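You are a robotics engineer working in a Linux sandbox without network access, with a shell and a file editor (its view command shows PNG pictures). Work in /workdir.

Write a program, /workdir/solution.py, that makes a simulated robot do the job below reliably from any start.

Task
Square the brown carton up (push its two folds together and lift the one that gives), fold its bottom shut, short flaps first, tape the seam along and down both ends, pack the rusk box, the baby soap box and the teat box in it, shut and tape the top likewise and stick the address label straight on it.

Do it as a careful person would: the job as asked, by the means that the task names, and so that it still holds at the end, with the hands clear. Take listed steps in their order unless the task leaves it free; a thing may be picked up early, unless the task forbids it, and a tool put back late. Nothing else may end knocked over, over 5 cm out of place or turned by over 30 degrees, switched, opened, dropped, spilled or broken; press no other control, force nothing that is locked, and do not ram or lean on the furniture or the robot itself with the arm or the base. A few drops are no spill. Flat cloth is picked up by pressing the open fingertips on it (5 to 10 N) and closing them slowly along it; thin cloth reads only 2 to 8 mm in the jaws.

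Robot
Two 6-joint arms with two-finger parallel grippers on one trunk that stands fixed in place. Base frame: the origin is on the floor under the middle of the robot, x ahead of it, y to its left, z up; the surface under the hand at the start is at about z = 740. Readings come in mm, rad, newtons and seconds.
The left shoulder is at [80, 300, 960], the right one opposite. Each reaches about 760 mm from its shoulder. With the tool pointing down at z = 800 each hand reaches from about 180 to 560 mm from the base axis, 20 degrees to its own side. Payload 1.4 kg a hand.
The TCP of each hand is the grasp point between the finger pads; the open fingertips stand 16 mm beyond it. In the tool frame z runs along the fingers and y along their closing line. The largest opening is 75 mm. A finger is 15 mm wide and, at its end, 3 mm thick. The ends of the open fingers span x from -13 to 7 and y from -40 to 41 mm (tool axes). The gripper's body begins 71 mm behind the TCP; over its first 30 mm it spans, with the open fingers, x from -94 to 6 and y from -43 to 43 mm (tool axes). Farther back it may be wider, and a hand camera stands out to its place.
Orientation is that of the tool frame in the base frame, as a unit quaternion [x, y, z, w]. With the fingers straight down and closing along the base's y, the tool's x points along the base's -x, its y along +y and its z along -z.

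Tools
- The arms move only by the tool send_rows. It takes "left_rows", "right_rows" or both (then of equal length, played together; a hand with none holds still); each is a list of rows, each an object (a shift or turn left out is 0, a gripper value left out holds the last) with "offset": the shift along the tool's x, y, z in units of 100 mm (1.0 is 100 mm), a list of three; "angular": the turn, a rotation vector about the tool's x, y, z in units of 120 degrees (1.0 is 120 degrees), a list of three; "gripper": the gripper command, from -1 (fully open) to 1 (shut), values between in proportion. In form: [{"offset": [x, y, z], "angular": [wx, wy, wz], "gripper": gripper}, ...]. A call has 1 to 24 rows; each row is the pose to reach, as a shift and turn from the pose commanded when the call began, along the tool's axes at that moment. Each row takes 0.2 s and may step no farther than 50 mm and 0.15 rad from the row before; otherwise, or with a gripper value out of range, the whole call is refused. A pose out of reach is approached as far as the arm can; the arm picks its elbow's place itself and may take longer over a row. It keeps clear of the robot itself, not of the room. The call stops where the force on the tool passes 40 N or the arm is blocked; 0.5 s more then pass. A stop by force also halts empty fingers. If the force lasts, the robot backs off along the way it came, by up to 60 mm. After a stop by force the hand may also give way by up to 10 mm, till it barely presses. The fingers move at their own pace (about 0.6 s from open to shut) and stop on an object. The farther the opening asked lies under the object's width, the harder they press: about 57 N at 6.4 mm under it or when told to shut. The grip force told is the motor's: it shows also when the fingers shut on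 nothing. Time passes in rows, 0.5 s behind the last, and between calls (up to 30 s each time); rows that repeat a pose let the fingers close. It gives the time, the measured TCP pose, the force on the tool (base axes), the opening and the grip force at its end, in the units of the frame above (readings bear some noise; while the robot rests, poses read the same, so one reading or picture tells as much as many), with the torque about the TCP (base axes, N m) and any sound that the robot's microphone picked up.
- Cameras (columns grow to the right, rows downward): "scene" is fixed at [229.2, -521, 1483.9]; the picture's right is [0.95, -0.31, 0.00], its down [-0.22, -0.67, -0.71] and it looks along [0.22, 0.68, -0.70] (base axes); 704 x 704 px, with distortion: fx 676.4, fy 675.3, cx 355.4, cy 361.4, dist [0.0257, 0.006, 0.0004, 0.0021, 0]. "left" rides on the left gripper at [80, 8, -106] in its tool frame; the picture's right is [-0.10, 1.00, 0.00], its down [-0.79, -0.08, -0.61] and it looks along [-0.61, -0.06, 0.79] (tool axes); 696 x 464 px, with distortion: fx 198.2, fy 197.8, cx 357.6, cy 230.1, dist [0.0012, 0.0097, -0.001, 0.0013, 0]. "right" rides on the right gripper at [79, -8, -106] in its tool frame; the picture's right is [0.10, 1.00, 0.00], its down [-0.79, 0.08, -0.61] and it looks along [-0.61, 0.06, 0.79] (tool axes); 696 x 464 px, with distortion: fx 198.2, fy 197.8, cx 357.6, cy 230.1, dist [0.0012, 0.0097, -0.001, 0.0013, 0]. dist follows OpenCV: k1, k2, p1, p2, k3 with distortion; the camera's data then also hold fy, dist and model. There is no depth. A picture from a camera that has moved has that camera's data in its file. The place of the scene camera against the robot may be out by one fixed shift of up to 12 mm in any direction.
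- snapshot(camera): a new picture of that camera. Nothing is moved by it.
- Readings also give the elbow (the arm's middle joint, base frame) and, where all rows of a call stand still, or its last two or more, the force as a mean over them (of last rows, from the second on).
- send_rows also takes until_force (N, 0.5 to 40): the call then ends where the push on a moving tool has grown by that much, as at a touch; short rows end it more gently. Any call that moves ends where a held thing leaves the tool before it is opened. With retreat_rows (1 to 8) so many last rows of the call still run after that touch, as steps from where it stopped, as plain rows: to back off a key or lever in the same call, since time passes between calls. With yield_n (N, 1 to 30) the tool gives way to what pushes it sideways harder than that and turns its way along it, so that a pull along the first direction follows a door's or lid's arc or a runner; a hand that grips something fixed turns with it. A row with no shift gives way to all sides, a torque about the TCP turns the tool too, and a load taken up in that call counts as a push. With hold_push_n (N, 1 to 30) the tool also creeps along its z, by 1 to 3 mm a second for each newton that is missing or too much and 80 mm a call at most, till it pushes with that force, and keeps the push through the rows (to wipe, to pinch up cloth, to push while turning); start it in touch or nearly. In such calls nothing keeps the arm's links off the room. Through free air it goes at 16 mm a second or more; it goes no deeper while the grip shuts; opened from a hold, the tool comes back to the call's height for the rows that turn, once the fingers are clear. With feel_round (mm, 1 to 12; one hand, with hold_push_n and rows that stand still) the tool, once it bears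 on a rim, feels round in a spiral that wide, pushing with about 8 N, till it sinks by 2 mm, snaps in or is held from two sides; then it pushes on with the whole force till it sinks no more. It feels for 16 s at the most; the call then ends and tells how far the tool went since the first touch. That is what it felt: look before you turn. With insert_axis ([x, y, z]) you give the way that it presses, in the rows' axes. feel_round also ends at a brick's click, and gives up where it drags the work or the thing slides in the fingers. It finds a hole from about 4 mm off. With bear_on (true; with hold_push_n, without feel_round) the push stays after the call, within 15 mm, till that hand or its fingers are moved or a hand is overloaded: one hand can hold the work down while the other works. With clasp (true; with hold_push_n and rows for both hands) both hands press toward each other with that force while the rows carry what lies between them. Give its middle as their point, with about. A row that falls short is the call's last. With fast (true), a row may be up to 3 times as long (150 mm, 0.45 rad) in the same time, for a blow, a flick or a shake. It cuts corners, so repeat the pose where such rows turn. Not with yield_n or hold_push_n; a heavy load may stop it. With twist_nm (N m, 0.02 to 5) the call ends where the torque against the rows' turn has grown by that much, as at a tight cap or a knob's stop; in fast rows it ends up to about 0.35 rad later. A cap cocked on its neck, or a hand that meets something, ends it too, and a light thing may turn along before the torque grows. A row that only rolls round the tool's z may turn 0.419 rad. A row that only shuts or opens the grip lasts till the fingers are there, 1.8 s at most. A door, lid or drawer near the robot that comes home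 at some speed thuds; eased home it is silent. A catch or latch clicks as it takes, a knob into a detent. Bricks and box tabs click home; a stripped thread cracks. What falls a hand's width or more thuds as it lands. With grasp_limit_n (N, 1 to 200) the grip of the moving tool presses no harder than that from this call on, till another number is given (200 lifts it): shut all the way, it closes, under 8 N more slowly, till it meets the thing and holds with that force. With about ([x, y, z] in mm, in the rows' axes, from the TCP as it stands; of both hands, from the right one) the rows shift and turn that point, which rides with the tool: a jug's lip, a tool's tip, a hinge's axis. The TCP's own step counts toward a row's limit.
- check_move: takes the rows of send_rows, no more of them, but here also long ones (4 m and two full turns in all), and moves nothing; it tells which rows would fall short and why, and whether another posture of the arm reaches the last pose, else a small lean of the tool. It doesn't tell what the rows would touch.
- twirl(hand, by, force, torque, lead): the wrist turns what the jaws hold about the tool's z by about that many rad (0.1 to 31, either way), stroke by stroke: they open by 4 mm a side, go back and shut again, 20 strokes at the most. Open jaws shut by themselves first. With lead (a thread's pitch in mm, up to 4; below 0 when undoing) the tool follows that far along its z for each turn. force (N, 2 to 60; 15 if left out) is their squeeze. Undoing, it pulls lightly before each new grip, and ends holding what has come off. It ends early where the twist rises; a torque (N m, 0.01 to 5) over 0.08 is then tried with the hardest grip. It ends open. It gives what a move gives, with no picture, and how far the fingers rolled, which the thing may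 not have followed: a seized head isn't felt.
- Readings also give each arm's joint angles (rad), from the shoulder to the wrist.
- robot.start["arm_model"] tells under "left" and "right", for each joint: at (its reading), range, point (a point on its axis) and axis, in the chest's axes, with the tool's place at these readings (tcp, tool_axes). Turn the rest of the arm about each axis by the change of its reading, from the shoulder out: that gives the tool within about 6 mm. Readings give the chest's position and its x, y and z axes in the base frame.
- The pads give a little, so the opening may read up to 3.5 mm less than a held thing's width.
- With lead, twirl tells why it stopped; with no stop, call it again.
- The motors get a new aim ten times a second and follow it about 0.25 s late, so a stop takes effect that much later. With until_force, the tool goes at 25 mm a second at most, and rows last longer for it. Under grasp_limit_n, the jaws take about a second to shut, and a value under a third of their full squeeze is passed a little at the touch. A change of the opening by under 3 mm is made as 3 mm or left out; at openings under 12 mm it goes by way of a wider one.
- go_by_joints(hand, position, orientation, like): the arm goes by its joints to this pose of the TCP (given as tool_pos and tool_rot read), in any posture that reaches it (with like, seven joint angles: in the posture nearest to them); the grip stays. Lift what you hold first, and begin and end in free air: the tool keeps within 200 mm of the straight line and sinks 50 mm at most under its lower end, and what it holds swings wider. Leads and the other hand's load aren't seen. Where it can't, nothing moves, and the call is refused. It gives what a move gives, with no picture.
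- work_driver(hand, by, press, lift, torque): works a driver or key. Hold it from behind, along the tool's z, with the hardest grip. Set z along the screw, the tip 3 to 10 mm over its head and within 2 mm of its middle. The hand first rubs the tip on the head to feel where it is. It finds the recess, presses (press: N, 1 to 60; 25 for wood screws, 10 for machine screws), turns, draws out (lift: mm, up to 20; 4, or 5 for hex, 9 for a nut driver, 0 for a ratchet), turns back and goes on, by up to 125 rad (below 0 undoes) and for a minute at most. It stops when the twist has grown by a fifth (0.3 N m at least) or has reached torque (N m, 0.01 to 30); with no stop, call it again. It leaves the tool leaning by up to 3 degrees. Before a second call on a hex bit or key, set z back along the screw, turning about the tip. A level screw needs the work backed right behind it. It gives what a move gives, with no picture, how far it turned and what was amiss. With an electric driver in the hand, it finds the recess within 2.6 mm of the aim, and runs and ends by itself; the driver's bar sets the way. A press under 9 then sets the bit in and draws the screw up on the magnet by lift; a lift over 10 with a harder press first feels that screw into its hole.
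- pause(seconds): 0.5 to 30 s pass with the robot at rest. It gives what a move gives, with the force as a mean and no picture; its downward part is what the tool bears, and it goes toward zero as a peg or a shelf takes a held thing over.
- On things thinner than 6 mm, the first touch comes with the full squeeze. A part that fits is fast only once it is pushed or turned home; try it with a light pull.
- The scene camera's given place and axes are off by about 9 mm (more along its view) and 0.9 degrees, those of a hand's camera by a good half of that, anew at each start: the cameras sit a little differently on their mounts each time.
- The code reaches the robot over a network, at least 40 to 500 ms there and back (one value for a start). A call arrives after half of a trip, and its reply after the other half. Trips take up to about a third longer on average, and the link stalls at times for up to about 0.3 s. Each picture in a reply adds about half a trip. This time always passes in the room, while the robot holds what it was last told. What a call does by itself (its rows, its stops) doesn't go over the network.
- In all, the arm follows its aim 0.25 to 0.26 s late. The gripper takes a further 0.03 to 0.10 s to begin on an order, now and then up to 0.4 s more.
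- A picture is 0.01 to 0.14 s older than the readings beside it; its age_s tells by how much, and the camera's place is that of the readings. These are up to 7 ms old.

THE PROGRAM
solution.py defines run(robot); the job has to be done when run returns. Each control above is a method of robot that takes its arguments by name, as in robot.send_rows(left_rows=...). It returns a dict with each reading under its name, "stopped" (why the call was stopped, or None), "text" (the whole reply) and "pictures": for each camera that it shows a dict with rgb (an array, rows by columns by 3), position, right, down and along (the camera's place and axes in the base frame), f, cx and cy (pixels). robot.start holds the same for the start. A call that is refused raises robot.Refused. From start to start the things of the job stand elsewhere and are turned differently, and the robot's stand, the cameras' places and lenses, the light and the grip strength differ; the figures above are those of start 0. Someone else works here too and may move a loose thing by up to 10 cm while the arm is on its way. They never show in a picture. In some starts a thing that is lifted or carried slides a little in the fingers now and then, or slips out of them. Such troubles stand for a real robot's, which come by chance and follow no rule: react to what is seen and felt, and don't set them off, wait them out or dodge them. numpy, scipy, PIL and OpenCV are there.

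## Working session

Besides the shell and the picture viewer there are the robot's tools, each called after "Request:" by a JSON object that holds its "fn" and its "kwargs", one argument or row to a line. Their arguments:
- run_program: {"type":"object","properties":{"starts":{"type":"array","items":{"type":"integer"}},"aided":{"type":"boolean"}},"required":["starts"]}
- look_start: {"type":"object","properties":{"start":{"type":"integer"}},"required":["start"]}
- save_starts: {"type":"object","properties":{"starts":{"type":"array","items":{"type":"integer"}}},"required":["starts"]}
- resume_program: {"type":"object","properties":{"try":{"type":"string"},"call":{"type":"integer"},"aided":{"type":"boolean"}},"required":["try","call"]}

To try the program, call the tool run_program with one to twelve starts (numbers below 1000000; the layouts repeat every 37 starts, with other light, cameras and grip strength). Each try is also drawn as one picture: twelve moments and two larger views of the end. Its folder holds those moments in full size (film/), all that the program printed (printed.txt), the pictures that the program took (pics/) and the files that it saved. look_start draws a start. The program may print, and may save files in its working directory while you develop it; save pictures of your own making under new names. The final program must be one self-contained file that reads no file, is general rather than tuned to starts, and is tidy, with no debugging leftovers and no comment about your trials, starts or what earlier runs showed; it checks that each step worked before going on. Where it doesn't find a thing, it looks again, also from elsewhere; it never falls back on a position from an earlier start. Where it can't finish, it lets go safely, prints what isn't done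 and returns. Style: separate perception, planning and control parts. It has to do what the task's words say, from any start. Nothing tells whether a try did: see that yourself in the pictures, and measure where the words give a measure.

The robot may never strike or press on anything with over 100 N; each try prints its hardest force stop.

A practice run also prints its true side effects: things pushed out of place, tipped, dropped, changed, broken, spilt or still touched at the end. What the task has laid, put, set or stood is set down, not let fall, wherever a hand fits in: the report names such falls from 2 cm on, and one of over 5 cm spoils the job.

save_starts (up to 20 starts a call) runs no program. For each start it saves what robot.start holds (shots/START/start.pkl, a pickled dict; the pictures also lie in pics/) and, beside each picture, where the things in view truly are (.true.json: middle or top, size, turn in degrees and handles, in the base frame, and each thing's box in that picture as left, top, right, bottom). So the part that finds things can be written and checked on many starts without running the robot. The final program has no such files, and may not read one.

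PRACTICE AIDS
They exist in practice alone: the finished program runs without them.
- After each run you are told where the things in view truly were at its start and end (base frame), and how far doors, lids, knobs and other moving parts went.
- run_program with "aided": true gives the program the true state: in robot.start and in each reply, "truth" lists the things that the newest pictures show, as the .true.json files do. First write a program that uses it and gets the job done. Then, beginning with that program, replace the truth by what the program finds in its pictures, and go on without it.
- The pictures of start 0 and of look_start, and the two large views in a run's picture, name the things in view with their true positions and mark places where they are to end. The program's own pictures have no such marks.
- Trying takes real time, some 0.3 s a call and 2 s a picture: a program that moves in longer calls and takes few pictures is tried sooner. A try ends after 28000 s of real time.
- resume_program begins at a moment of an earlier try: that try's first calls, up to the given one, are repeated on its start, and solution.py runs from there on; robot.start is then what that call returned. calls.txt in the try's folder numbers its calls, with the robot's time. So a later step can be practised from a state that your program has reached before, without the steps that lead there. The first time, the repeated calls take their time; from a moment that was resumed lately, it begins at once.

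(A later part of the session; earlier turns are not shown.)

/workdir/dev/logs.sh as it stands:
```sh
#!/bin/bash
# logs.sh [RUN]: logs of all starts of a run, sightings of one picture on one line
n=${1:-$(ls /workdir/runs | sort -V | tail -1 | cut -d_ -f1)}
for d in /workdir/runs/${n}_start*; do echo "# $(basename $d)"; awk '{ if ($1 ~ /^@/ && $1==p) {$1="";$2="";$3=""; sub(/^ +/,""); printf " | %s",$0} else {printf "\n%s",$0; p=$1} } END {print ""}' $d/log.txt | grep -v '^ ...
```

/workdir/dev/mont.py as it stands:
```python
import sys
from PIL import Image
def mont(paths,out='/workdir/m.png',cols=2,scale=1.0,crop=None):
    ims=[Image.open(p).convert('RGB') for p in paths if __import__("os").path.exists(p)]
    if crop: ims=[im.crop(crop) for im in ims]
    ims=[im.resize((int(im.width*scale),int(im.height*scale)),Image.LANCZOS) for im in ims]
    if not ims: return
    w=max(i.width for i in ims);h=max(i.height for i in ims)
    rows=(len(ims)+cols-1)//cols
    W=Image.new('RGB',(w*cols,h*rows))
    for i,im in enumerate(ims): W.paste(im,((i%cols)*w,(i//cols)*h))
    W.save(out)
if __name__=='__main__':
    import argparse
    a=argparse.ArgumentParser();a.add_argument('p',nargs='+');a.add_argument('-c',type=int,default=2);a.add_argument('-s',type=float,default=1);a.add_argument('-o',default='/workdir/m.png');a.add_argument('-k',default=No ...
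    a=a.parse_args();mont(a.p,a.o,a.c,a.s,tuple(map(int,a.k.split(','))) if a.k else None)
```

Request:
{"fn": "run_program", "kwargs": {
  "starts": [3,6,11,4,10,16,20,30],
  "aided": true
}}

```text
start 3: the program ran to its end; ended at 637 s after 293 calls; force stops 0; side effects: none; picture: runs/085_start3/film.png
truly, at the start (base frame, mm): brown carton middle [430.0, -79.0, 742.0], turned -91.0 degrees; rusk box middle [347.0, 172.0, 760.0], turned -90.0 degrees; brown carton inside top [385.0, -78.0, 818.0], turned -91.0 degrees; baby soap box middle [446.0, 173.0, 756.0], turned -89.0 degrees; teat box middle [410.0, 361.0, 760.0], turned 100.0 degrees; address label middle [570.0, 190.0, 815.0], turned -90.0 degrees; brown carton left bottom flap middle [346.0, -42.0, 748.0], turned to 0.0 degrees (shut 90.0, open 0.0); brown carton front bottom flap middle [341.0, -78.0, 742.0], turned to 0.0 degrees (shut 90.0, open 0.0); brown carton left wall middle [430.0, -44.0, 748.0], turned to 2.0 degrees (shut 90.0, open 0.0); brown carton back bottom flap middle [339.0, -227.0, 751.0], turned to 0.0 degrees (shut 90.0, open 0.0); label feeder middle [596.0, 190.0, 777.0], turned -90.0 degrees; brown carton right bottom flap middle [342.0, -263.0, 744.0], turned to -0.0 degrees (shut 90.0, open 0.0); brown carton back wall middle [427.0, -229.0, 751.0], turned to 178.0 degrees (shut 90.0, open 0.0); brown carton left top flap middle [515.0, -45.0, 748.0], turned to 0.0 degrees (shut 90.0, open 0.0); brown carton right wall middle [427.0, -264.0, 744.0], turned to 2.0 degrees (shut 90.0, open 0.0); brown carton front top flap middle [519.0, -80.0, 742.0], turned to 0.0 degrees (shut 90.0, open 0.0)
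truly, at the end (base frame, mm): brown carton middle [323.0, -124.0, 792.0], turned -176.0 degrees; baby soap box middle [446.0, 173.0, 756.0], turned -89.0 degrees; address label middle [570.0, 190.0, 815.0], turned -90.0 degrees; label feeder middle [596.0, 190.0, 777.0], turned -90.0 degrees; blue tape gun middle [397.0, -439.0, 769.0], turned -95.0 degrees; brown carton back top flap middle [308.0, 29.0, 881.0], turned to 1.1 degrees (shut 90.0, open 0.0); brown carton back wall middle [308.0, 29.0, 792.0], turned to 91.5 degrees (shut 90.0, open 0.0); brown carton left top flap middle [427.0, -39.0, 877.0], turned to -0.0 degrees (shut 90.0, open 0.0); brown carton left wall middle [427.0, -39.0, 792.0], turned to 88.5 degrees (shut 90.0, open 0.0); brown carton front top flap middle [323.0, -121.0, 881.0], turned to 3.8 degrees (shut 90.0, open 0.0); brown carton front bottom flap middle [320.0, -85.0, 742.0], turned to 90.2 degrees (shut 90.0, open 0.0); brown carton right bottom flap middle [242.0, -52.0, 746.0], turned to 89.9 degrees (shut 90.0, open 0.0); brown carton right top flap middle [204.0, -55.0, 877.0], turned to 0.7 degrees (shut 90.0, open 0.0); brown carton right wall middle [204.0, -55.0, 792.0], turned to 88.5 degrees (shut 90.0, open 0.0); carton leaflet middle [792.0, -95.0, 873.0], turned -92.0 degrees
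truly, parts that move: brown carton left bottom flap turns from 90 (shut) to 0 (open) degrees: 0 at the start, -9.2 to 158.2 on the way, 89.9 at the end; brown carton front bottom flap turns from 90 (shut) to 0 (open) degrees: 0 at the start, -1 to 90.3 on the way, 90.2 at the end; brown carton left wall turns from 90 (shut) to 0 (open) degrees: 2 at the start, 2 to 135 on the way, 88.5 at the end; brown carton back bottom flap turns from 90 (shut) to 0 (open) degrees: 0 at the start, -1.4 to 90.3 on the way, 90.2 at the end; brown carton right bottom flap turns from 90 (shut) to 0 (open) degrees: -0 at the start, -0 to 90.2 on the way, 89.9 at the end; brown carton back wall turns from 90 (shut) to 0 (open) degrees: 178 at the start, 45 to 178 on the way, 91.5 at the end; brown carton left top flap turns from 90 (shut) to 0 (open) degrees: 0 at the start, 0 to 0 on the way, -0 at the end; brown carton right wall turns from 90 (shut) to 0 (open) degrees: 2 at the start, 2 to 135 on the way, 88.5 at the end

start 6: the program ran to its end; ended at 1066 s after 456 calls; force stops 0; side effects: none; picture: runs/085_start6/film.png
truly, at the start (base frame, mm): brown carton middle [386.0, -45.0, 742.0], turned -90.0 degrees; rusk box middle [286.0, 178.0, 760.0], turned -86.0 degrees; brown carton inside top [341.0, -45.0, 818.0], turned -90.0 degrees; baby soap box middle [391.0, 177.0, 756.0], turned -88.0 degrees; teat box middle [388.0, 361.0, 760.0], turned -171.0 degrees; address label middle [520.0, 190.0, 815.0], turned -90.0 degrees; brown carton left bottom flap middle [301.0, -10.0, 748.0], turned to 0.0 degrees (shut 90.0, open 0.0); brown carton front bottom flap middle [297.0, -45.0, 742.0], turned to 0.0 degrees (shut 90.0, open 0.0);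 brown carton left wall middle [386.0, -10.0, 748.0], turned to 2.0 degrees (shut 90.0, open 0.0); brown carton back bottom flap middle [297.0, -195.0, 751.0], turned to 0.0 degrees (shut 90.0, open 0.0); brown carton back wall middle [386.0, -195.0, 751.0], turned to 178.0 degrees (shut 90.0, open 0.0); brown carton left top flap middle [471.0, -10.0, 748.0], turned to 0.0 degrees (shut 90.0, open 0.0); brown carton right bottom flap middle [301.0, -230.0, 744.0], turned to -0.0 degrees (shut 90.0, open 0.0); brown carton front top flap middle [475.0, -45.0, 742.0], turned to 0.0 degrees (shut 90.0, open 0.0); brown carton right wall middle [386.0, -230.0, 744.0], turned to 2.0 degrees (shut 90.0, open 0.0); label feeder middle [546.0, 190.0, 777.0], turned -90.0 degrees
truly, at the end (base frame, mm): brown carton middle [424.0, -135.0, 792.0], turned 138.0 degrees; address label middle [459.0, -100.0, 845.0], turned -132.0 degrees; blue tape gun middle [409.0, -449.0, 769.0], turned -6.0 degrees; brown carton front top flap middle [450.0, -107.0, 843.0], turned to 90.2 degrees (shut 90.0, open 0.0); brown carton left top flap middle [528.0, -126.0, 839.0], turned to 89.9 degrees (shut 90.0, open 0.0); label feeder middle [545.0, 190.0, 777.0], turned -90.0 degrees; brown carton left wall middle [557.0, -151.0, 792.0], turned to 88.2 degrees (shut 90.0, open 0.0); brown carton front bottom flap middle [450.0, -107.0, 742.0], turned to 90.0 degrees (shut 90.0, open 0.0); brown carton back top flap middle [498.0, -46.0, 843.0], turned to 90.2 degrees (shut 90.0, open 0.0); brown carton right top flap middle [420.0, -27.0, 839.0], turned to 89.9 degrees (shut 90.0, open 0.0); brown carton right wall middle [390.0, -2.0, 792.0], turned to 88.2 degrees (shut 90.0, open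 0.0); brown carton back wall middle [523.0, -18.0, 792.0], turned to 91.8 degrees (shut 90.0, open 0.0)
truly, parts that move: brown carton left bottom flap turns from 90 (shut) to 0 (open) degrees: 0 at the start, -9.4 to 159.3 on the way, 89.7 at the end; brown carton front bottom flap turns from 90 (shut) to 0 (open) degrees: 0 at the start, -0.8 to 90.3 on the way, 90 at the end; brown carton left wall turns from 90 (shut) to 0 (open) degrees: 2 at the start, 2 to 135 on the way, 88.2 at the end; brown carton back bottom flap turns from 90 (shut) to 0 (open) degrees: 0 at the start, -1.5 to 90.3 on the way, 90 at the end; brown carton back wall turns from 90 (shut) to 0 (open) degrees: 178 at the start, 45 to 178 on the way, 91.8 at the end; brown carton left top flap turns from 90 (shut) to 0 (open) degrees: 0 at the start, -2.3 to 91.3 on the way, 89.9 at the end; brown carton right bottom flap turns from 90 (shut) to 0 (open) degrees: -0 at the start, -0 to 90 on the way, 89.7 at the end; brown carton front top flap turns from 90 (shut) to 0 (open) degrees: 0 at the start, -1.2 to 90.3 on the way, 90.2 at the end

start 11: the program ran to its end; ended at 612 s after 283 calls; force stops 0; side effects: none; picture: runs/085_start11/film.png
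truly, at the start (base frame, mm): brown carton middle [486.0, -45.0, 742.0], turned -90.0 degrees; rusk box middle [396.0, 170.0, 760.0], turned -90.0 degrees; brown carton inside top [441.0, -45.0, 818.0], turned -90.0 degrees; baby soap box middle [491.0, 170.0, 756.0], turned -90.0 degrees; teat box middle [442.0, 297.0, 760.0], turned -95.0 degrees; address label middle [620.0, 190.0, 815.0], turned -90.0 degrees; brown carton left bottom flap middle [401.0, -10.0, 748.0], turned to 0.0 degrees (shut 90.0, open 0.0); brown carton front bottom flap middle [397.0, -45.0, 742.0], turned to 0.0 degrees (shut 90.0, open 0.0); brown carton back bottom flap middle [397.0, -195.0, 751.0], turned to 0.0 degrees (shut 90.0, open 0.0); brown carton left wall middle [486.0, -10.0, 748.0], turned to 2.0 degrees (shut 90.0, open 0.0); brown carton right bottom flap middle [401.0, -230.0, 744.0], turned to -0.0 degrees (shut 90.0, open 0.0); brown carton back wall middle [486.0, -195.0, 751.0], turned to 178.0 degrees (shut 90.0, open 0.0); brown carton right wall middle [486.0, -230.0, 744.0], turned to 2.0 degrees (shut 90.0, open 0.0); brown carton left top flap middle [571.0, -10.0, 748.0], turned to 0.0 degrees (shut 90.0, open 0.0); brown carton front top flap middle [575.0, -45.0, 742.0], turned to 0.0 degrees (shut 90.0, open 0.0); label feeder middle [646.0, 190.0, 777.0], turned -90.0 degrees
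truly, at the end (base frame, mm): brown carton middle [366.0, -119.0, 792.0], turned -174.0 degrees; baby soap box middle [491.0, 170.0, 756.0], turned -90.0 degrees; teat box middle [359.0, 318.0, 760.0], turned -91.0 degrees; address label middle [620.0, 190.0, 815.0], turned -90.0 degrees; blue tape gun middle [397.0, -442.0, 769.0], turned -96.0 degrees; label feeder middle [646.0, 190.0, 777.0], turned -90.0 degrees; brown carton front top flap middle [366.0, -119.0, 881.0], turned to 0.7 degrees (shut 90.0, open 0.0); brown carton back wall middle [347.0, 34.0, 792.0], turned to 91.6 degrees (shut 90.0, open 0.0); brown carton back top flap middle [347.0, 33.0, 881.0], turned to 0.4 degrees (shut 90.0, open 0.0); brown carton back bottom flap middle [351.0, -4.0, 742.0], turned to 90.2 degrees (shut 90.0, open 0.0); brown carton left wall middle [468.0, -32.0, 792.0], turned to 88.4 degrees (shut 90.0, open 0.0); brown carton left top flap middle [468.0, -32.0, 877.0], turned to 0.0 degrees (shut 90.0, open 0.0); brown carton front bottom flap middle [362.0, -81.0, 742.0], turned to 90.2 degrees (shut 90.0, open 0.0); brown carton right top flap middle [245.0, -54.0, 877.0], turned to 0.0 degrees (shut 90.0, open 0.0); brown carton right bottom flap middle [283.0, -49.0, 746.0], turned to 89.9 degrees (shut 90.0, open 0.0); brown carton right wall middle [245.0, -53.0, 792.0], turned to 88.4 degrees (shut 90.0, open 0.0)
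truly, parts that move: brown carton left bottom flap turns from 90 (shut) to 0 (open) degrees: 0 at the start, -9 to 157.7 on the way, 89.9 at the end; brown carton front bottom flap turns from 90 (shut) to 0 (open) degrees: 0 at the start, -1.4 to 90.3 on the way, 90.2 at the end; brown carton back bottom flap turns from 90 (shut) to 0 (open) degrees: 0 at the start, -2.2 to 90.3 on the way, 90.2 at the end; brown carton left wall turns from 90 (shut) to 0 (open) degrees: 2 at the start, 2 to 135 on the way, 88.4 at the end; brown carton right bottom flap turns from 90 (shut) to 0 (open) degrees: -0 at the start, -0 to 91.8 on the way, 89.9 at the end; brown carton back wall turns from 90 (shut) to 0 (open) degrees: 178 at the start, 45 to 178 on the way, 91.6 at the end; brown carton right wall turns from 90 (shut) to 0 (open) degrees: 2 at the start, 2 to 135 on the way, 88.4 at the end; brown carton left top flap turns from 90 (shut) to 0 (open) degrees: 0 at the start, 0 to 0 on the way, 0 at the end

start 4: the program ran to its end; ended at 887 s after 451 calls; force stops 0; side effects: none; picture: runs/085_start4/film.png
truly, at the start (base frame, mm): brown carton middle [486.0, -45.0, 742.0], turned -90.0 degrees; rusk box middle [373.0, 177.0, 760.0], turned -80.0 degrees; brown carton inside top [441.0, -45.0, 818.0], turned -90.0 degrees; baby soap box middle [491.0, 170.0, 756.0], turned -90.0 degrees; teat box middle [460.0, 292.0, 760.0], turned -79.0 degrees; address label middle [620.0, 190.0, 815.0], turned -90.0 degrees; brown carton back bottom flap middle [397.0, -195.0, 751.0], turned to 0.0 degrees (shut 90.0, open 0.0); brown carton front bottom flap middle [397.0, -45.0, 742.0], turned to 0.0 degrees (shut 90.0, open 0.0); brown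 carton left bottom flap middle [401.0, -10.0, 748.0], turned to 0.0 degrees (shut 90.0, open 0.0); brown carton right bottom flap middle [401.0, -230.0, 744.0], turned to -0.0 degrees (shut 90.0, open 0.0); brown carton back wall middle [486.0, -195.0, 751.0], turned to 178.0 degrees (shut 90.0, open 0.0); brown carton left wall middle [486.0, -10.0, 748.0], turned to 2.0 degrees (shut 90.0, open 0.0); brown carton right wall middle [486.0, -230.0, 744.0], turned to 2.0 degrees (shut 90.0, open 0.0); brown carton back top flap middle [575.0, -195.0, 751.0], turned to 0.0 degrees (shut 90.0, open 0.0); brown carton front top flap middle [575.0, -45.0, 742.0], turned to 0.0 degrees (shut 90.0, open 0.0); brown carton left top flap middle [571.0, -10.0, 748.0], turned to 0.0 degrees (shut 90.0, open 0.0)
truly, at the end (base frame, mm): brown carton middle [419.0, -133.0, 792.0], turned 138.0 degrees; address label middle [457.0, -97.0, 845.0], turned -133.0 degrees; blue tape gun middle [507.0, -457.0, 769.0], turned -4.0 degrees; brown carton front top flap middle [445.0, -105.0, 843.0], turned to 90.3 degrees (shut 90.0, open 0.0); brown carton left top flap middle [525.0, -126.0, 839.0], turned to 90.0 degrees (shut 90.0, open 0.0); brown carton left wall middle [553.0, -151.0, 792.0], turned to 89.5 degrees (shut 90.0, open 0.0); brown carton front bottom flap middle [445.0, -105.0, 742.0], turned to 90.0 degrees (shut 90.0, open 0.0); brown carton back top flap middle [496.0, -47.0, 843.0], turned to 90.3 degrees (shut 90.0, open 0.0); brown carton right top flap middle [416.0, -26.0, 839.0], turned to 90.0 degrees (shut 90.0, open 0.0); brown carton right wall middle [388.0, -1.0, 792.0], turned to 89.5 degrees (shut 90.0, open 0.0); label feeder middle [646.0, 190.0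, 777.0], turned -90.0 degrees; brown carton back wall middle [522.0, -19.0, 792.0], turned to 90.5 degrees (shut 90.0, open 0.0)
truly, parts that move: brown carton back bottom flap turns from 90 (shut) to 0 (open) degrees: 0 at the start, -1.5 to 90.3 on the way, 90 at the end; brown carton front bottom flap turns from 90 (shut) to 0 (open) degrees: 0 at the start, -1.4 to 90.3 on the way, 90 at the end; brown carton left bottom flap turns from 90 (shut) to 0 (open) degrees: 0 at the start, -9.5 to 159.4 on the way, 89.7 at the end; brown carton right bottom flap turns from 90 (shut) to 0 (open) degrees: -0 at the start, -0 to 93.2 on the way, 89.7 at the end; brown carton back wall turns from 90 (shut) to 0 (open) degrees: 178 at the start, 45 to 178 on the way, 90.5 at the end; brown carton left wall turns from 90 (shut) to 0 (open) degrees: 2 at the start, 2 to 135 on the way, 89.5 at the end; brown carton right wall turns from 90 (shut) to 0 (open) degrees: 2 at the start, 2 to 135 on the way, 89.5 at the end; brown carton back top flap turns from 90 (shut) to 0 (open) degrees: 0 at the start, 0 to 90.3 on the way, 90.3 at the end

start 10: the program ran to its end; ended at 616 s after 289 calls; force stops 0; side effects: carton front top is still touched; rusks is still touched; picture: runs/085_start10/film.png
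truly, at the start (base frame, mm): brown carton middle [481.0, -77.0, 742.0], turned -88.0 degrees; rusk box middle [391.0, 176.0, 760.0], turned -92.0 degrees; brown carton inside top [437.0, -78.0, 818.0], turned -88.0 degrees; baby soap box middle [491.0, 170.0, 756.0], turned -90.0 degrees; teat box middle [443.0, 323.0, 760.0], turned 154.0 degrees; address label middle [620.0, 190.0, 815.0], turned -90.0 degrees; brown carton left bottom flap middle [395.0, -44.0, 748.0], turned to 0.0 degrees (shut 90.0, open 0.0); brown carton front bottom flap middle [393.0, -80.0, 742.0], turned to 0.0 degrees (shut 90.0, open 0.0); cooktop dial middle [70.0, 609.0, 887.0], turned to 210.0 degrees (shut 210.0, open 0.0); brown carton back bottom flap middle [398.0, -229.0, 751.0], turned to 0.0 degrees (shut 90.0, open 0.0); brown carton left wall middle [480.0, -41.0, 748.0], turned to 2.0 degrees (shut 90.0, open 0.0); brown carton right bottom flap middle [403.0, -264.0, 744.0], turned to -0.0 degrees (shut 90.0, open 0.0); brown carton back wall middle [486.0, -226.0, 751.0], turned to 178.0 degrees (shut 90.0, open 0.0); brown carton right wall middle [488.0, -262.0, 744.0], turned to 2.0 degrees (shut 90.0, open 0.0); brown carton left top flap middle [565.0, -38.0, 748.0], turned to 0.0 degrees (shut 90.0, open 0.0); brown carton front top flap middle [570.0, -73.0, 742.0], turned to 0.0 degrees (shut 90.0, open 0.0)
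truly, at the end (base frame, mm): brown carton middle [364.0, -120.0, 792.0], turned -175.0 degrees; rusk box middle [382.0, -81.0, 768.0], turned 6.0 degrees; brown carton inside top [357.0, -43.0, 749.0], turned -175.0 degrees; baby soap box middle [491.0, 170.0, 756.0], turned -90.0 degrees; teat box middle [387.0, -12.0, 768.0], turned -175.0 degrees; address label middle [620.0, 190.0, 815.0], turned -90.0 degrees; brown carton back bottom flap middle [352.0, -4.0, 743.0], turned to 90.2 degrees (shut 90.0, open 0.0); brown carton back wall middle [348.0, 33.0, 794.0], turned to 91.0 degrees (shut 90.0, open 0.0); brown carton left bottom flap middle [430.0, -37.0, 746.0], turned to 89.9 degrees (shut 90.0, open 0.0); brown carton front bottom flap middle [361.0, -81.0, 742.0], turned to 90.2 degrees (shut 90.0, open 0.0); brown carton left wall middle [468.0, -33.0, 793.0], turned to 89.0 degrees (shut 90.0, open 0.0); brown carton right bottom flap middle [283.0, -49.0, 746.0], turned to 89.9 degrees (shut 90.0, open 0.0); brown carton back top flap middle [348.0, 32.0, 883.0], turned to 0.7 degrees (shut 90.0, open 0.0); brown carton left top flap middle [468.0, -34.0, 878.0], turned to 0.0 degrees (shut 90.0, open 0.0); brown carton right wall middle [245.0, -53.0, 793.0], turned to 89.0 degrees (shut 90.0, open 0.0); brown carton front top flap middle [365.0, -122.0, 881.0], turned to -1.7 degrees (shut 90.0, open 0.0)
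truly, parts that move: brown carton left bottom flap turns from 90 (shut) to 0 (open) degrees: 0 at the start, -9.3 to 162.4 on the way, 89.9 at the end; brown carton front bottom flap turns from 90 (shut) to 0 (open) degrees: 0 at the start, -1.1 to 90.3 on the way, 90.2 at the end; cooktop dial turns from 210 (shut) to 0 (open) degrees: 210 at the start, 210 to 210 on the way, 210 at the end; brown carton back bottom flap turns from 90 (shut) to 0 (open) degrees: 0 at the start, -2 to 90.3 on the way, 90.2 at the end; brown carton left wall turns from 90 (shut) to 0 (open) degrees: 2 at the start, 2 to 135 on the way, 89 at the end; brown carton right bottom flap turns from 90 (shut) to 0 (open) degrees: -0 at the start, -0 to 92.1 on the way, 89.9 at the end; brown carton back wall turns from 90 (shut) to 0 (open) degrees: 178 at the start, 45 to 178 on the way, 91 at the end; brown carton right wall turns from 90 (shut) to 0 (open) degrees: 2 at the start, 2 to 135 on the way, 89 at the end

start 16: the program ran to its end; ended at 920 s after 408 calls; force stops 0; side effects: none; picture: runs/085_start16/film.png
truly, at the start (base frame, mm): brown carton middle [436.0, 5.0, 742.0], turned -90.0 degrees; rusk box middle [318.0, 225.0, 760.0], turned -104.0 degrees; brown carton inside top [391.0, 5.0, 818.0], turned -90.0 degrees; baby soap box middle [441.0, 220.0, 756.0], turned -90.0 degrees; teat box middle [392.0, 394.0, 760.0], turned -53.0 degrees; address label middle [570.0, 240.0, 815.0], turned -90.0 degrees; brown carton left bottom flap middle [351.0, 40.0, 748.0], turned to 0.0 degrees (shut 90.0, open 0.0); brown carton front bottom flap middle [347.0, 5.0, 742.0], turned to 0.0 degrees (shut 90.0, open 0.0); brown carton back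 bottom flap middle [347.0, -145.0, 751.0], turned to 0.0 degrees (shut 90.0, open 0.0); brown carton left wall middle [436.0, 40.0, 748.0], turned to 2.0 degrees (shut 90.0, open 0.0); brown carton right bottom flap middle [351.0, -180.0, 744.0], turned to -0.0 degrees (shut 90.0, open 0.0); brown carton back wall middle [436.0, -145.0, 751.0], turned to 178.0 degrees (shut 90.0, open 0.0); brown carton right wall middle [436.0, -180.0, 744.0], turned to 2.0 degrees (shut 90.0, open 0.0); brown carton left top flap middle [521.0, 40.0, 748.0], turned to 0.0 degrees (shut 90.0, open 0.0); brown carton front top flap middle [525.0, 5.0, 742.0], turned to 0.0 degrees (shut 90.0, open 0.0); brown carton back top flap middle [525.0, -145.0, 751.0], turned to 0.0 degrees (shut 90.0, open 0.0)
truly, at the end (base frame, mm): brown carton middle [421.0, -134.0, 792.0], turned 137.0 degrees; address label middle [454.0, -99.0, 845.0], turned -134.0 degrees; blue tape gun middle [446.0, -418.0, 769.0], turned 1.0 degrees; brown carton front top flap middle [447.0, -106.0, 843.0], turned to 90.3 degrees (shut 90.0, open 0.0); brown carton left top flap middle [524.0, -128.0, 839.0], turned to 90.0 degrees (shut 90.0, open 0.0); brown carton left wall middle [553.0, -153.0, 792.0], turned to 88.1 degrees (shut 90.0, open 0.0); brown carton front bottom flap middle [447.0, -106.0, 742.0], turned to 90.0 degrees (shut 90.0, open 0.0); label feeder middle [596.0, 240.0, 777.0], turned -90.0 degrees; brown carton back top flap middle [496.0, -46.0, 843.0], turned to 90.2 degrees (shut 90.0, open 0.0); brown carton right top flap middle [419.0, -25.0, 839.0], turned to 90.0 degrees (shut 90.0, open 0.0); brown carton right wall middle [390.0, 1.0, 792.0], turned to 88.1 degrees (shut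 90.0, open 0.0); brown carton back wall middle [523.0, -19.0, 792.0], turned to 91.9 degrees (shut 90.0, open 0.0)
truly, parts that move: brown carton left bottom flap turns from 90 (shut) to 0 (open) degrees: 0 at the start, -8.7 to 160.1 on the way, 89.7 at the end; brown carton front bottom flap turns from 90 (shut) to 0 (open) degrees: 0 at the start, -0.8 to 90.3 on the way, 90 at the end; brown carton back bottom flap turns from 90 (shut) to 0 (open) degrees: 0 at the start, -2.3 to 90.3 on the way, 90 at the end; brown carton left wall turns from 90 (shut) to 0 (open) degrees: 2 at the start, 2 to 135 on the way, 88.1 at the end; brown carton right bottom flap turns from 90 (shut) to 0 (open) degrees: -0 at the start, -0.4 to 90 on the way, 89.7 at the end; brown carton back wall turns from 90 (shut) to 0 (open) degrees: 178 at the start, 45 to 178 on the way, 91.9 at the end; brown carton right wall turns from 90 (shut) to 0 (open) degrees: 2 at the start, 2 to 135 on the way, 88.1 at the end; brown carton left top flap turns from 90 (shut) to 0 (open) degrees: 0 at the start, -1.4 to 92.8 on the way, 90 at the end

start 20: the program ran to its end; ended at 323 s after 136 calls; force stops 0; side effects: none; picture: runs/085_start20/film.png
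truly, at the start (base frame, mm): brown carton middle [486.0, -45.0, 742.0], turned -90.0 degrees; rusk box middle [396.0, 170.0, 760.0], turned -90.0 degrees; brown carton inside top [441.0, -45.0, 818.0], turned -90.0 degrees; baby soap box middle [491.0, 170.0, 756.0], turned -90.0 degrees; teat box middle [499.0, 350.0, 760.0], turned 35.0 degrees; address label middle [620.0, 190.0, 815.0], turned -90.0 degrees; brown carton left bottom flap middle [401.0, -10.0, 748.0], turned to 0.0 degrees (shut 90.0, open 0.0); brown carton front bottom flap middle [397.0, -45.0, 742.0], turned to 0.0 degrees (shut 90.0, open 0.0); brown carton back bottom flap middle [397.0, -195.0, 751.0], turned to 0.0 degrees (shut 90.0, open 0.0); brown carton left wall middle [486.0, -10.0, 748.0], turned to 2.0 degrees (shut 90.0, open 0.0); brown carton right bottom flap middle [401.0, -230.0, 744.0], turned to -0.0 degrees (shut 90.0, open 0.0); label feeder middle [646.0, 190.0, 777.0], turned -90.0 degrees; brown carton back wall middle [486.0, -195.0, 751.0], turned to 178.0 degrees (shut 90.0, open 0.0); brown carton left top flap middle [571.0, -10.0, 748.0], turned to 0.0 degrees (shut 90.0, open 0.0); brown carton right wall middle [486.0, -230.0, 744.0], turned to 2.0 degrees (shut 90.0, open 0.0); brown carton front top flap middle [575.0, -45.0, 742.0], turned to 0.0 degrees (shut 90.0, open 0.0)
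truly, at the end (base frame, mm): rusk box middle [396.0, 170.0, 760.0], turned -90.0 degrees; brown carton inside top [444.0, -64.0, 819.0], turned -90.0 degrees; baby soap box middle [491.0, 170.0, 756.0], turned -90.0 degrees; teat box middle [499.0, 350.0, 760.0], turned 35.0 degrees; address label middle [620.0, 190.0, 815.0], turned -90.0 degrees; brown carton left bottom flap middle [403.0, -28.0, 749.0], turned to 0.0 degrees (shut 90.0, open 0.0); brown carton front bottom flap middle [399.0, -64.0, 742.0], turned to 0.0 degrees (shut 90.0, open 0.0); brown carton left wall middle [488.0, -28.0, 749.0], turned to 2.0 degrees (shut 90.0, open 0.0); brown carton back bottom flap middle [400.0, -214.0, 751.0], turned to 0.2 degrees (shut 90.0, open 0.0); label feeder middle [646.0, 190.0, 777.0], turned -90.0 degrees; brown carton right bottom flap middle [404.0, -249.0, 744.0], turned to -0.0 degrees (shut 90.0, open 0.0); brown carton back wall middle [489.0, -213.0, 751.0], turned to 178.0 degrees (shut 90.0, open 0.0); brown carton left top flap middle [573.0, -28.0, 749.0], turned to 0.0 degrees (shut 90.0, open 0.0); brown carton front top flap middle [577.0, -63.0, 742.0], turned to -0.0 degrees (shut 90.0, open 0.0); brown carton right wall middle [489.0, -248.0, 744.0], turned to 2.0 degrees (shut 90.0, open 0.0); brown carton back top flap middle [578.0, -213.0, 751.0], turned to 0.0 degrees (shut 90.0, open 0.0)
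truly, parts that move: brown carton left bottom flap turns from 90 (shut) to 0 (open) degrees: 0 at the start, 0 to 0 on the way, 0 at the end; brown carton front bottom flap turns from 90 (shut) to 0 (open) degrees: 0 at the start, 0 to 0 on the way, 0 at the end; brown carton back bottom flap turns from 90 (shut) to 0 (open) degrees: 0 at the start, 0 to 0.2 on the way, 0.2 at the end; brown carton left wall turns from 90 (shut) to 0 (open) degrees: 2 at the start, 2 to 2 on the way, 2 at the end; brown carton right bottom flap turns from 90 (shut) to 0 (open) degrees: -0 at the start, -0 to -0 on the way, -0 at the end; brown carton back wall turns from 90 (shut) to 0 (open) degrees: 178 at the start, 178 to 178 on the way, 178 at the end; brown carton left top flap turns from 90 (shut) to 0 (open) degrees: 0 at the start, 0 to 0 on the way, 0 at the end; brown carton right wall turns from 90 (shut) to 0 (open) degrees: 2 at the start, 2 to 2 on the way, 2 at the end

start 30: the program ran to its end; ended at 978 s after 453 calls; force stops 0; side effects: none; picture: runs/085_start30/film.png
truly, at the start (base frame, mm): brown carton middle [384.0, -52.0, 742.0], turned -89.0 degrees; rusk box middle [262.0, 172.0, 760.0], turned -82.0 degrees; brown carton inside top [339.0, -52.0, 818.0], turned -89.0 degrees; baby soap box middle [391.0, 170.0, 756.0], turned -90.0 degrees; teat box middle [399.0, 297.0, 760.0], turned 49.0 degrees; address label middle [520.0, 190.0, 815.0], turned -90.0 degrees; brown carton left bottom flap middle [299.0, -18.0, 748.0], turned to 0.0 degrees (shut 90.0, open 0.0); brown carton front bottom flap middle [295.0, -53.0, 742.0], turned to 0.0 degrees (shut 90.0, open 0.0); brown carton left wall middle [384.0,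 -17.0, 748.0], turned to 2.0 degrees (shut 90.0, open 0.0); brown carton back bottom flap middle [297.0, -203.0, 751.0], turned to 0.0 degrees (shut 90.0, open 0.0); brown carton back wall middle [386.0, -202.0, 751.0], turned to 178.0 degrees (shut 90.0, open 0.0); brown carton left top flap middle [468.0, -16.0, 748.0], turned to 0.0 degrees (shut 90.0, open 0.0); brown carton front top flap middle [473.0, -51.0, 742.0], turned to 0.0 degrees (shut 90.0, open 0.0); label feeder middle [546.0, 190.0, 777.0], turned -90.0 degrees; brown carton back top flap middle [475.0, -201.0, 751.0], turned to 0.0 degrees (shut 90.0, open 0.0)
truly, at the end (base frame, mm): brown carton middle [414.0, -133.0, 792.0], turned 136.0 degrees; address label middle [449.0, -101.0, 846.0], turned -135.0 degrees; blue tape gun middle [394.0, -473.0, 769.0], turned 13.0 degrees; brown carton front top flap middle [440.0, -106.0, 843.0], turned to 90.2 degrees (shut 90.0, open 0.0); brown carton left top flap middle [517.0, -128.0, 839.0], turned to 89.9 degrees (shut 90.0, open 0.0); brown carton left wall middle [546.0, -154.0, 792.0], turned to 87.8 degrees (shut 90.0, open 0.0); label feeder middle [546.0, 190.0, 777.0], turned -90.0 degrees; brown carton front bottom flap middle [440.0, -106.0, 742.0], turned to 90.0 degrees (shut 90.0, open 0.0); brown carton back top flap middle [490.0, -47.0, 843.0], turned to 90.2 degrees (shut 90.0, open 0.0); brown carton right top flap middle [413.0, -24.0, 839.0], turned to 89.9 degrees (shut 90.0, open 0.0); brown carton right wall middle [385.0, 1.0, 792.0], turned to 87.8 degrees (shut 90.0, open 0.0); brown carton back wall middle [517.0, -19.0, 792.0], turned to 92.2 degrees (shut 90.0, open 0.0)
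truly, parts that move: brown carton left bottom flap turns from 90 (shut) to 0 (open) degrees: 0 at the start, -9.1 to 159.4 on the way, 89.7 at the end; brown carton front bottom flap turns from 90 (shut) to 0 (open) degrees: 0 at the start, -1 to 90.3 on the way, 90 at the end; brown carton left wall turns from 90 (shut) to 0 (open) degrees: 2 at the start, 2 to 135 on the way, 87.8 at the end; brown carton back bottom flap turns from 90 (shut) to 0 (open) degrees: 0 at the start, -1 to 90.3 on the way, 90 at the end; brown carton back wall turns from 90 (shut) to 0 (open) degrees: 178 at the start, 45 to 178 on the way, 92.2 at the end; brown carton left top flap turns from 90 (shut) to 0 (open) degrees: 0 at the start, -2.3 to 90.7 on the way, 89.9 at the end; brown carton front top flap turns from 90 (shut) to 0 (open) degrees: 0 at the start, -1.3 to 90.3 on the way, 90.2 at the end; brown carton back top flap turns from 90 (shut) to 0 (open) degrees: 0 at the start, -1.6 to 90.3 on the way, 90.2 at the end
```

```bash
cd /workdir; dev/logs.sh 085 '^(FAIL|== tidy|.*NO)' | cut -c1-250
```

```text
# 085_start10
@13 survey r rusk [37,42,0,10,0] [6,-16,0]1  | teat [50,0,0,0,0] [8,-12,0]-1 | baby [42,0,0,0,0] [6,-11,0]-0 | labe [11,12,17,14,9] NO | gun [0,0,0,52,0] [-1,8,0]1 | cart [11,34,35,24,11] [-1,-2,0]~1
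FAIL Trouble("left hand out of reach, approached as far as the arm can: row 1 (row 1: the arm can't take that pose from this posture; short by 0.0 mm and 0.052 rad)") pack:1586 stow:1577 grip:528 play:511
# 085_start11
@13 survey r rusk [40,48,0,11,0] [1,-6,0]-1  | teat [42,0,0,0,0] [-2,-3,0]0 | baby [47,0,0,0,0] [-2,1,0]1 | labe [13,5,9,10,17] NO | gun [0,0,0,50,0] [-2,-21,0]-5 | cart [16,33,40,21,19] [2,-3,0]~3
FAIL Trouble('the jaws did not get the teat box') pack:1585 pick:1558
# 085_start16
== tidy_up: call 408 t 920
# 085_start20
@13 survey r rusk [38,49,0,13,0] [3,-14,0]1  | teat [36,0,0,0,0] [-3,-5,0]2 | baby [46,0,0,0,0] [1,-2,0]1 | labe [9,12,9,0,0] NO | gun [0,0,0,48,0] [-13,1,0]-2 | cart [14,34,40,10,11] [-10,3,0]~1
@106 square_up l cart [11,16,20,12,13,22] NO [8,0,0,0,0]
@129 shut_end r cart [5,3,3,5,5,5] NO [7,0,0,0,0]
@132 shut_end r cart [4,4,5,7,6,6] NO [7,0,0,0,0]
@134 shut_end r cart [8,8,4,6,4,7] NO [7,0,0,0,0]
@136 shut_end r cart [3,3,5,3,2,6] NO [7,0,0,0,0]
FAIL Trouble('the carton is not to be seen') shut_end:1593 find:957
# 085_start3
@13 survey r rusk [45,47,0,0,0] [5,1,0]-2  | teat [49,0,0,0,0] [0,1,0]-1 | baby [51,4,0,0,0] [-4,1,0]-1 | labe [14,15,5,0,0] NO | gun [0,0,0,51,0] [-5,-10,0]2 | cart [12,36,30,19,9] [6,3,0]~1
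FAIL Trouble('the baby soap box does not stay in its place') pack:1585 pick:1553 approach:1221
# 085_start30
@13 survey r rusk [41,59,0,16,0] [25,7,0]-3  | teat [34,0,0,0,0] [13,2,0]-2 | baby [47,52,0,0,0] [6,3,0]-1 | labe [19,19,22,13,0] NO | gun [0,0,0,48,7] [2,-10,0]-4 | cart [10,33,32,14,15] [7,2,0]~3
== tidy_up: call 453 t 978
# 085_start4
@13 survey r rusk [37,44,0,15,0] [-4,-18,0]2  | teat [36,0,0,0,0] [15,2,0]1 | baby [39,0,0,0,0] [17,3,0]1 | labe [15,8,9,0,3] NO | gun [0,0,0,55,0] [-1,-8,0]-5 | cart [14,35,40,22,12] [3,2,0]~4
== tidy_up: call 451 t 887
# 085_start6
@13 survey r rusk [53,59,0,13,0] [2,-8,0]0  | teat [51,0,0,0,0] [1,-2,0]1 | baby [50,54,0,0,0] [5,-3,0]1 | labe [15,15,20,0,0] NO | gun [0,0,0,52,10] [-6,-7,0]-0 | cart [15,16,34,14,14] [-3,-2,0]~1
== tidy_up: call 456 t 1066
```

```bash
cd /workdir; sed -n '/== survey/,/== square/p' runs/085_start20/log.txt | cut -c1-150; echo;  sed -n '/== survey/,/== square/p' runs/085_start4/log.txt | cut -c1-150; for s in 10 3 11; do echo; sed -n '/== turn_up/,$p' runs/085_start$s/log.txt | cut -c1-150; done
```

```text
== survey: call 79 t 191
@82 approach r cart [37,36,20,17,35,15] [-3,-1,0]~1 [88,0,0,0,0]
table 740.520949831736
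[205] 0 L[0,0,2]F[0,-2] Re[-1,-17,78]F[0,2] w2 t0 [4,4,1] -89.0
table 737.4327021656804
[220] 2 L[-1,1,4]F[-6,-9] Re[-5,16,9]F[12,-2] w2 t0 [5,7,7] -90.0
[222] 20 L[-2,-8,4]F[-6,-9] Re[-6,40,17]F[-1,1] w2 t0 [5,-2,8] -90.0
[224] 36 L[-2,-8,4]F[-6,-9] Re[-4,30,10]F[-1,2] w2 t0 [5,-2,8] -90.0
[227] 70 L[-1,-8,4]F[-6,-9] Re[2,12,-4]F[-1,2] w2 t0 [5,-2,8] -90.0
[229] 86  Re[6,-4,-16]F[0,1] w2 t0 [5,-2,8] -90.0
[234] 100  Re[3,-7,-12]F[0,-1] w2 t0 [5,-2,7] -90.0
[238] 138  Re[-1,-14,-9]F[1,-2] w2 t0 [5,-2,7] -90.0
[243] 90  Re[2,-3,-7]F[0,2] w2 t0 [5,-2,7] -90.0
[244] 90  Re[0,-25,47]F[-1,3] w2 t0 [5,-2,7] -90.0
@106 square_up l cart [11,16,20,12,13,22] NO [8,0,0,0,0]
@109 square_up l cart [18,31,10,13,18,22] [-37,128,62]~148 [7,0,0,0,0]
== square_up: call 109 t 258

== survey: call 76 t 180
@79 approach r cart [38,39,22,19,37,6] [-1,-3,0]~2 [88,0,0,0,0]
table 738.9728753507517
[192] 0 L[0,0,1]F[0,-1] Re[-2,-15,79]F[-1,3] w2 t0 [2,4,3] -89.0
table 738.5004100362614
[206] 2 L[-1,2,1]F[-7,-9] Re[-8,43,20]F[0,1] w2 t0 [2,8,6] -90.0
[211] 2 L[-1,2,3]F[-7,-9] Re[-4,14,6]F[12,0] w2 t0 [2,8,7] -90.0
[213] 20 L[-1,-5,3]F[-7,-9] Re[-4,5,2]F[13,1] w18 t0 [2,1,7] -90.0
[215] 36 L[-1,-5,3]F[-7,-9] Re[-4,3,1]F[11,-1] w34 t0 [2,1,7] -90.0
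[218] 70 L[-1,-5,3]F[-7,-9] Re[-3,-1,2]F[9,-11] w68 t0 [2,0,7] -90.0
[220] 86  Re[-2,8,3]F[2,-17] w90 t1 [2,-1,8] -90.0
[225] 100  Re[-1,10,2]F[-3,-10] w105 t0 [2,-1,7] -90.0
[228] 138  Re[-3,-16,-3]F[4,-10] w135 t0 [2,4,7] -91.0
[233] 90  Re[1,-2,-7]F[0,3] w84 t0 [4,16,7] -92.0
[234] 90  Re[-1,-26,46]F[-2,5] w80 t0 [4,16,7] -92.0
@106 square_up l cart [35,35,14,23,13,11] [1,-4,-3]~1 [11,0,0,0,-1]
== square_up: call 106 t 238

== turn_upright: call 260 t 554
@263 pack l cart [32,32,13,10,8,6] [-1,-2,0]~1 [-1,0,0,1,0]
@265 approach l rusk [58,58] [0,-3,0]-0 
[573] pinched rusk box w54.1 w0.0 bb=90 lb=90 lw=89 rb=90 d[2,2,0] 0.1deg t90
[582] down bb=90 fb=90 lb=90 lw=89 rb=90 d[1,2,0] 0.1deg t90
@277 pack l cart [31,30,14,12,8,4] [0,-2,0]~2 [-1,1,-1,-1,0]
@279 approach l teat [56,54] [0,-1,0]-0 
[605] pinched teat box w46.8 w0.0 bb=90 fb=90 lw=89 d[0,2,0] 0.2deg t90
[614] down Le[7,-8,4]F[-2,2,-7] bb=90 fb=90 lb=90 lw=89 rb=90 d[0,0,4] 0.2deg t88
FAIL Trouble("left hand out of reach, approached as far as the arm can: row 1 (row 1: the arm can't take that pose from this posture; short by 0.0 mm 

== turn_upright: call 255 t 551
@258 pack l cart [9,35,11,15,3,8] [0,0,0]~1 [-2,0,-1,6,1]
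@260 approach l rusk [56,56] [-2,0,0]-0 
[570] pinched rusk box w54.0 w0.0 bb=90 ft=6 lb=90 lw=88 d[3,0,0] -0.3deg t90
[579] down bb=90 fb=90 ft=6 lb=90 lw=88 rb=90 d[0,0,0] -0.3deg t90
@272 pack l cart [30,30,29,8,8,10] [0,-1,0]~1 [-1,2,-1,6,3]
@274 approach l teat [56,56] [-3,0,0]0 
[599] pinched teat box w46.8 w0.0 fb=90 ft=6 lb=90 lw=88 d[3,1,0] -0.5deg t90
[608] down Le[7,-6,4]F[-2,2,-7] bb=90 fb=90 ft=4 lb=90 lw=88 rb=90 d[1,0,2] -0.5deg t89
@286 pack l cart [28,28,27,6,4,8] [-1,0,0]~2 [-1,2,-1,4,3]
@289 approach l baby [54,54] [-2,0,0]0 
@291 approach l baby [55,55] [-2,-1,0]-1 
@293 approach l baby [56,56] [-2,0,0]0 
FAIL Trouble('the baby soap box does not stay in its place') pack:1585 pick:1553 approach:1221

== turn_upright: call 260 t 563
@263 pack l cart [31,31,14,12,14,6] [-1,1,0]~1 [-2,1,1,2,0]
@265 approach l rusk [54,54] [0,-1,0]-0 
[582] pinched rusk box Le[0,1,-3]F[0,-1,6] Re[2,2,-1]F[0,-1,2] w54.0 w0.0 bb=90 lb=90 lw=88 rb=90 d[3,-1,0] 0.5deg t90
[592] down Re[2,2,-1]F[0,-1,2] bb=90 fb=90 lb=90 lw=88 rb=90 d[1,-1,0] 0.5deg t90
@278 pack l cart [29,15,29,16,13,21] [-1,-1,0]~1 [-1,1,0,0,-1]
@280 approach l teat [51,52] [-1,1,0]-0 
FAIL Trouble('the jaws did not get the teat box') pack:1585 pick:1558
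```

```bash
cd /workdir; d=runs/085_start10; python3 dev/mont.py $d/held_teat.png $d/teat.png $d/rusk.png runs/085_start4/baby.png runs/085_start4/packed.png runs/085_start4/v/3.png -c 2 -s 1; ls runs/085_start4/v/*.png | sort -V | head -3
```

```text
runs/085_start4/v/4.png
runs/085_start4/v/6.png
runs/085_start4/v/9.png
```

View /workdir/m.png

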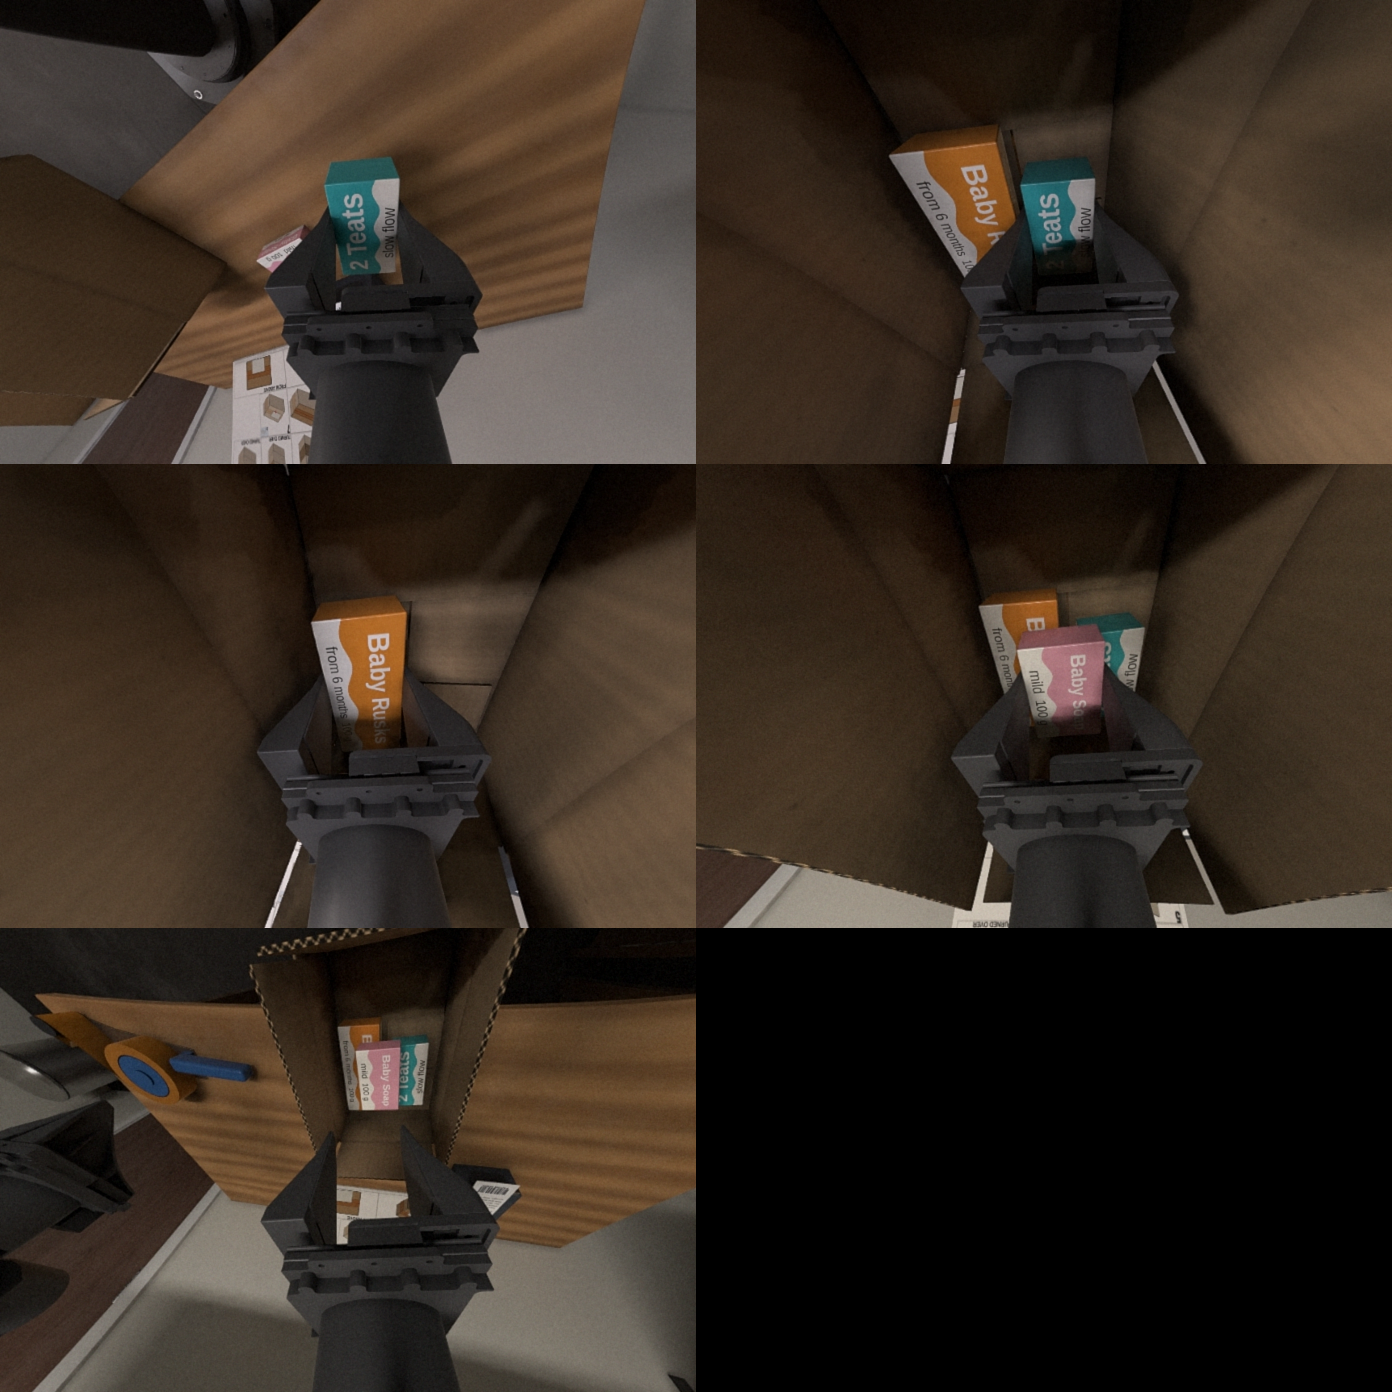

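```bash
cd /workdir; for d in runs/085_start*; do echo -n "$(basename $d): "; grep -E ' s(-180|-40|96|180) ' $d/log.txt | awk '{printf "%s ", $7}'; echo; grep -h 'pinched' $d/log.txt | grep -o ' w[0-9.-]* w[0-9.-]*' | tr -d '\n'; echo; done; cat runs/085_start*/who.txt | grep -o 'heard.*' | sed 's/heard: //' | tr ',' '\n' | sort | uniq -c; grep -h 'cart ' runs/085_start*/log.txt | grep -v survey | awk '{split($5,a,/[\[,]/); k=$2" "$3; s[k]=s[k]" "a[2]} END {for (k in s) print k, s[k]}'
```

```text
085_start10: [3,-1,0] [-1,-2,2] [-1,-2,1] [-5,-1,-1] 
 w2.6 w0.0 w2.6 w2.6 w2.6 w2.6 w2.6 w0.0 w54.1 w0.0 w46.8 w0.0
085_start11: [1,0,-1] [-2,1,0] [0,2,-1] [-4,2,-4] 
 w2.6 w0.0 w2.6 w2.6 w2.6 w2.6 w2.6 w0.0 w54.0 w0.0
085_start16: [2,-2,-3] [-1,-1,-1] [1,-1,-1] [-2,-1,-3] [1,-3,-4] [-1,-3,-1] [4,-3,-2] [-1,-3,-3] 
 w2.6 w0.0 w2.6 w2.6 w2.6 w2.6 w2.6 w0.0 w54.3 w0.0 w46.8 w0.0 w54.9 w0.0 w2.6 w2.6 w2.6 w2.6 w2.6 w0.0 w0.3 w0.0
085_start20: 
 w0.0 w0.0
085_start3: [2,-1,-2] [-1,0,0] [-1,1,-2] [-4,0,-3] 
 w2.5 w0.0 w2.5 w2.5 w2.5 w2.5 w2.5 w0.0 w54.0 w0.0 w46.8 w0.0
085_start30: [1,0,2] [-2,0,2] [0,-1,0] [-4,0,-1] [2,0,2] [-2,0,4] [1,0,2] [-3,1,0] 
 w2.6 w0.0 w2.6 w2.4 w2.4 w2.6 w2.6 w0.0 w54.0 w0.0 w46.8 w0.0 w55.0 w0.0 w2.6 w2.4 w2.6 w2.6 w2.4 w0.0 w0.2 w0.0
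085_start4: [1,-1,1] [-1,0,2] [-2,0,0] [-6,1,-2] [1,-1,0] [-1,1,1] [0,1,0] [-4,1,-3] 
 w2.6 w0.0 w2.6 w2.6 w2.4 w2.6 w2.6 w0.0 w54.0 w0.0 w46.8 w0.0 w55.0 w0.0 w2.6 w2.6 w2.6 w2.6 w2.4 w0.0 w0.2 w0.0
085_start6: [2,0,-2] [0,0,0] [2,0,0] [-2,1,-1] [2,0,0] [0,1,2] [1,1,3] [-3,2,-1] 
 w2.6 w0.0 w2.6 w2.6 w2.6 w2.6 w2.6 w0.0 w54.2 w0.0 w47.3 w0.0 w54.8 w0.0 w2.6 w2.6 w2.6 w2.6 w2.6 w0.0 w0.0 w0.0
     53  rip
    118 rip
     11 snap
carry l  30 28 26 31
pack l  32 31 31 29 36 32 30 9 30 28 30 27 27 34 28 30 31 27 25
square_up l  32 28 27 11 18 31 34 35 32
turn_upright r  37 26 26 27 21 35 24
shut_end r  25 39 30 23 5 4 8 3 32 34 27 35 22 35 30
stick_label l  24 19 26 23
approach r  38 43 40 37 41 37 38 41
turn_upright l  21 24 23 24 23 22 24
approach l  36 34 34 36 38 34 33 38 37 39 37
```

```bash
cd /workdir; python3 dev/mont.py runs/085_start4/v/4.png runs/085_start6/v/4.png runs/082_start0/v/3.png runs/085_start4/v/6.png -c 2 -s 0.7; grep -h '^@1[0-9] ' runs/085_start16/log.txt | head -8
```

```text
@13 survey r rusk [41,51,0,10,0] [14,0,0]0 
@13 survey r teat [48,0,0,0,0] [6,-1,0]1 
@13 survey r baby [48,7,0,0,0] [6,-2,0]0 
@13 survey r labe [50,6,12,0,0] [-2,-4,0]0 
@13 survey r gun [0,0,0,50,0] [-2,1,0]0 
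@13 survey r cart [13,36,32,10,9] [3,-3,0]~1 
```

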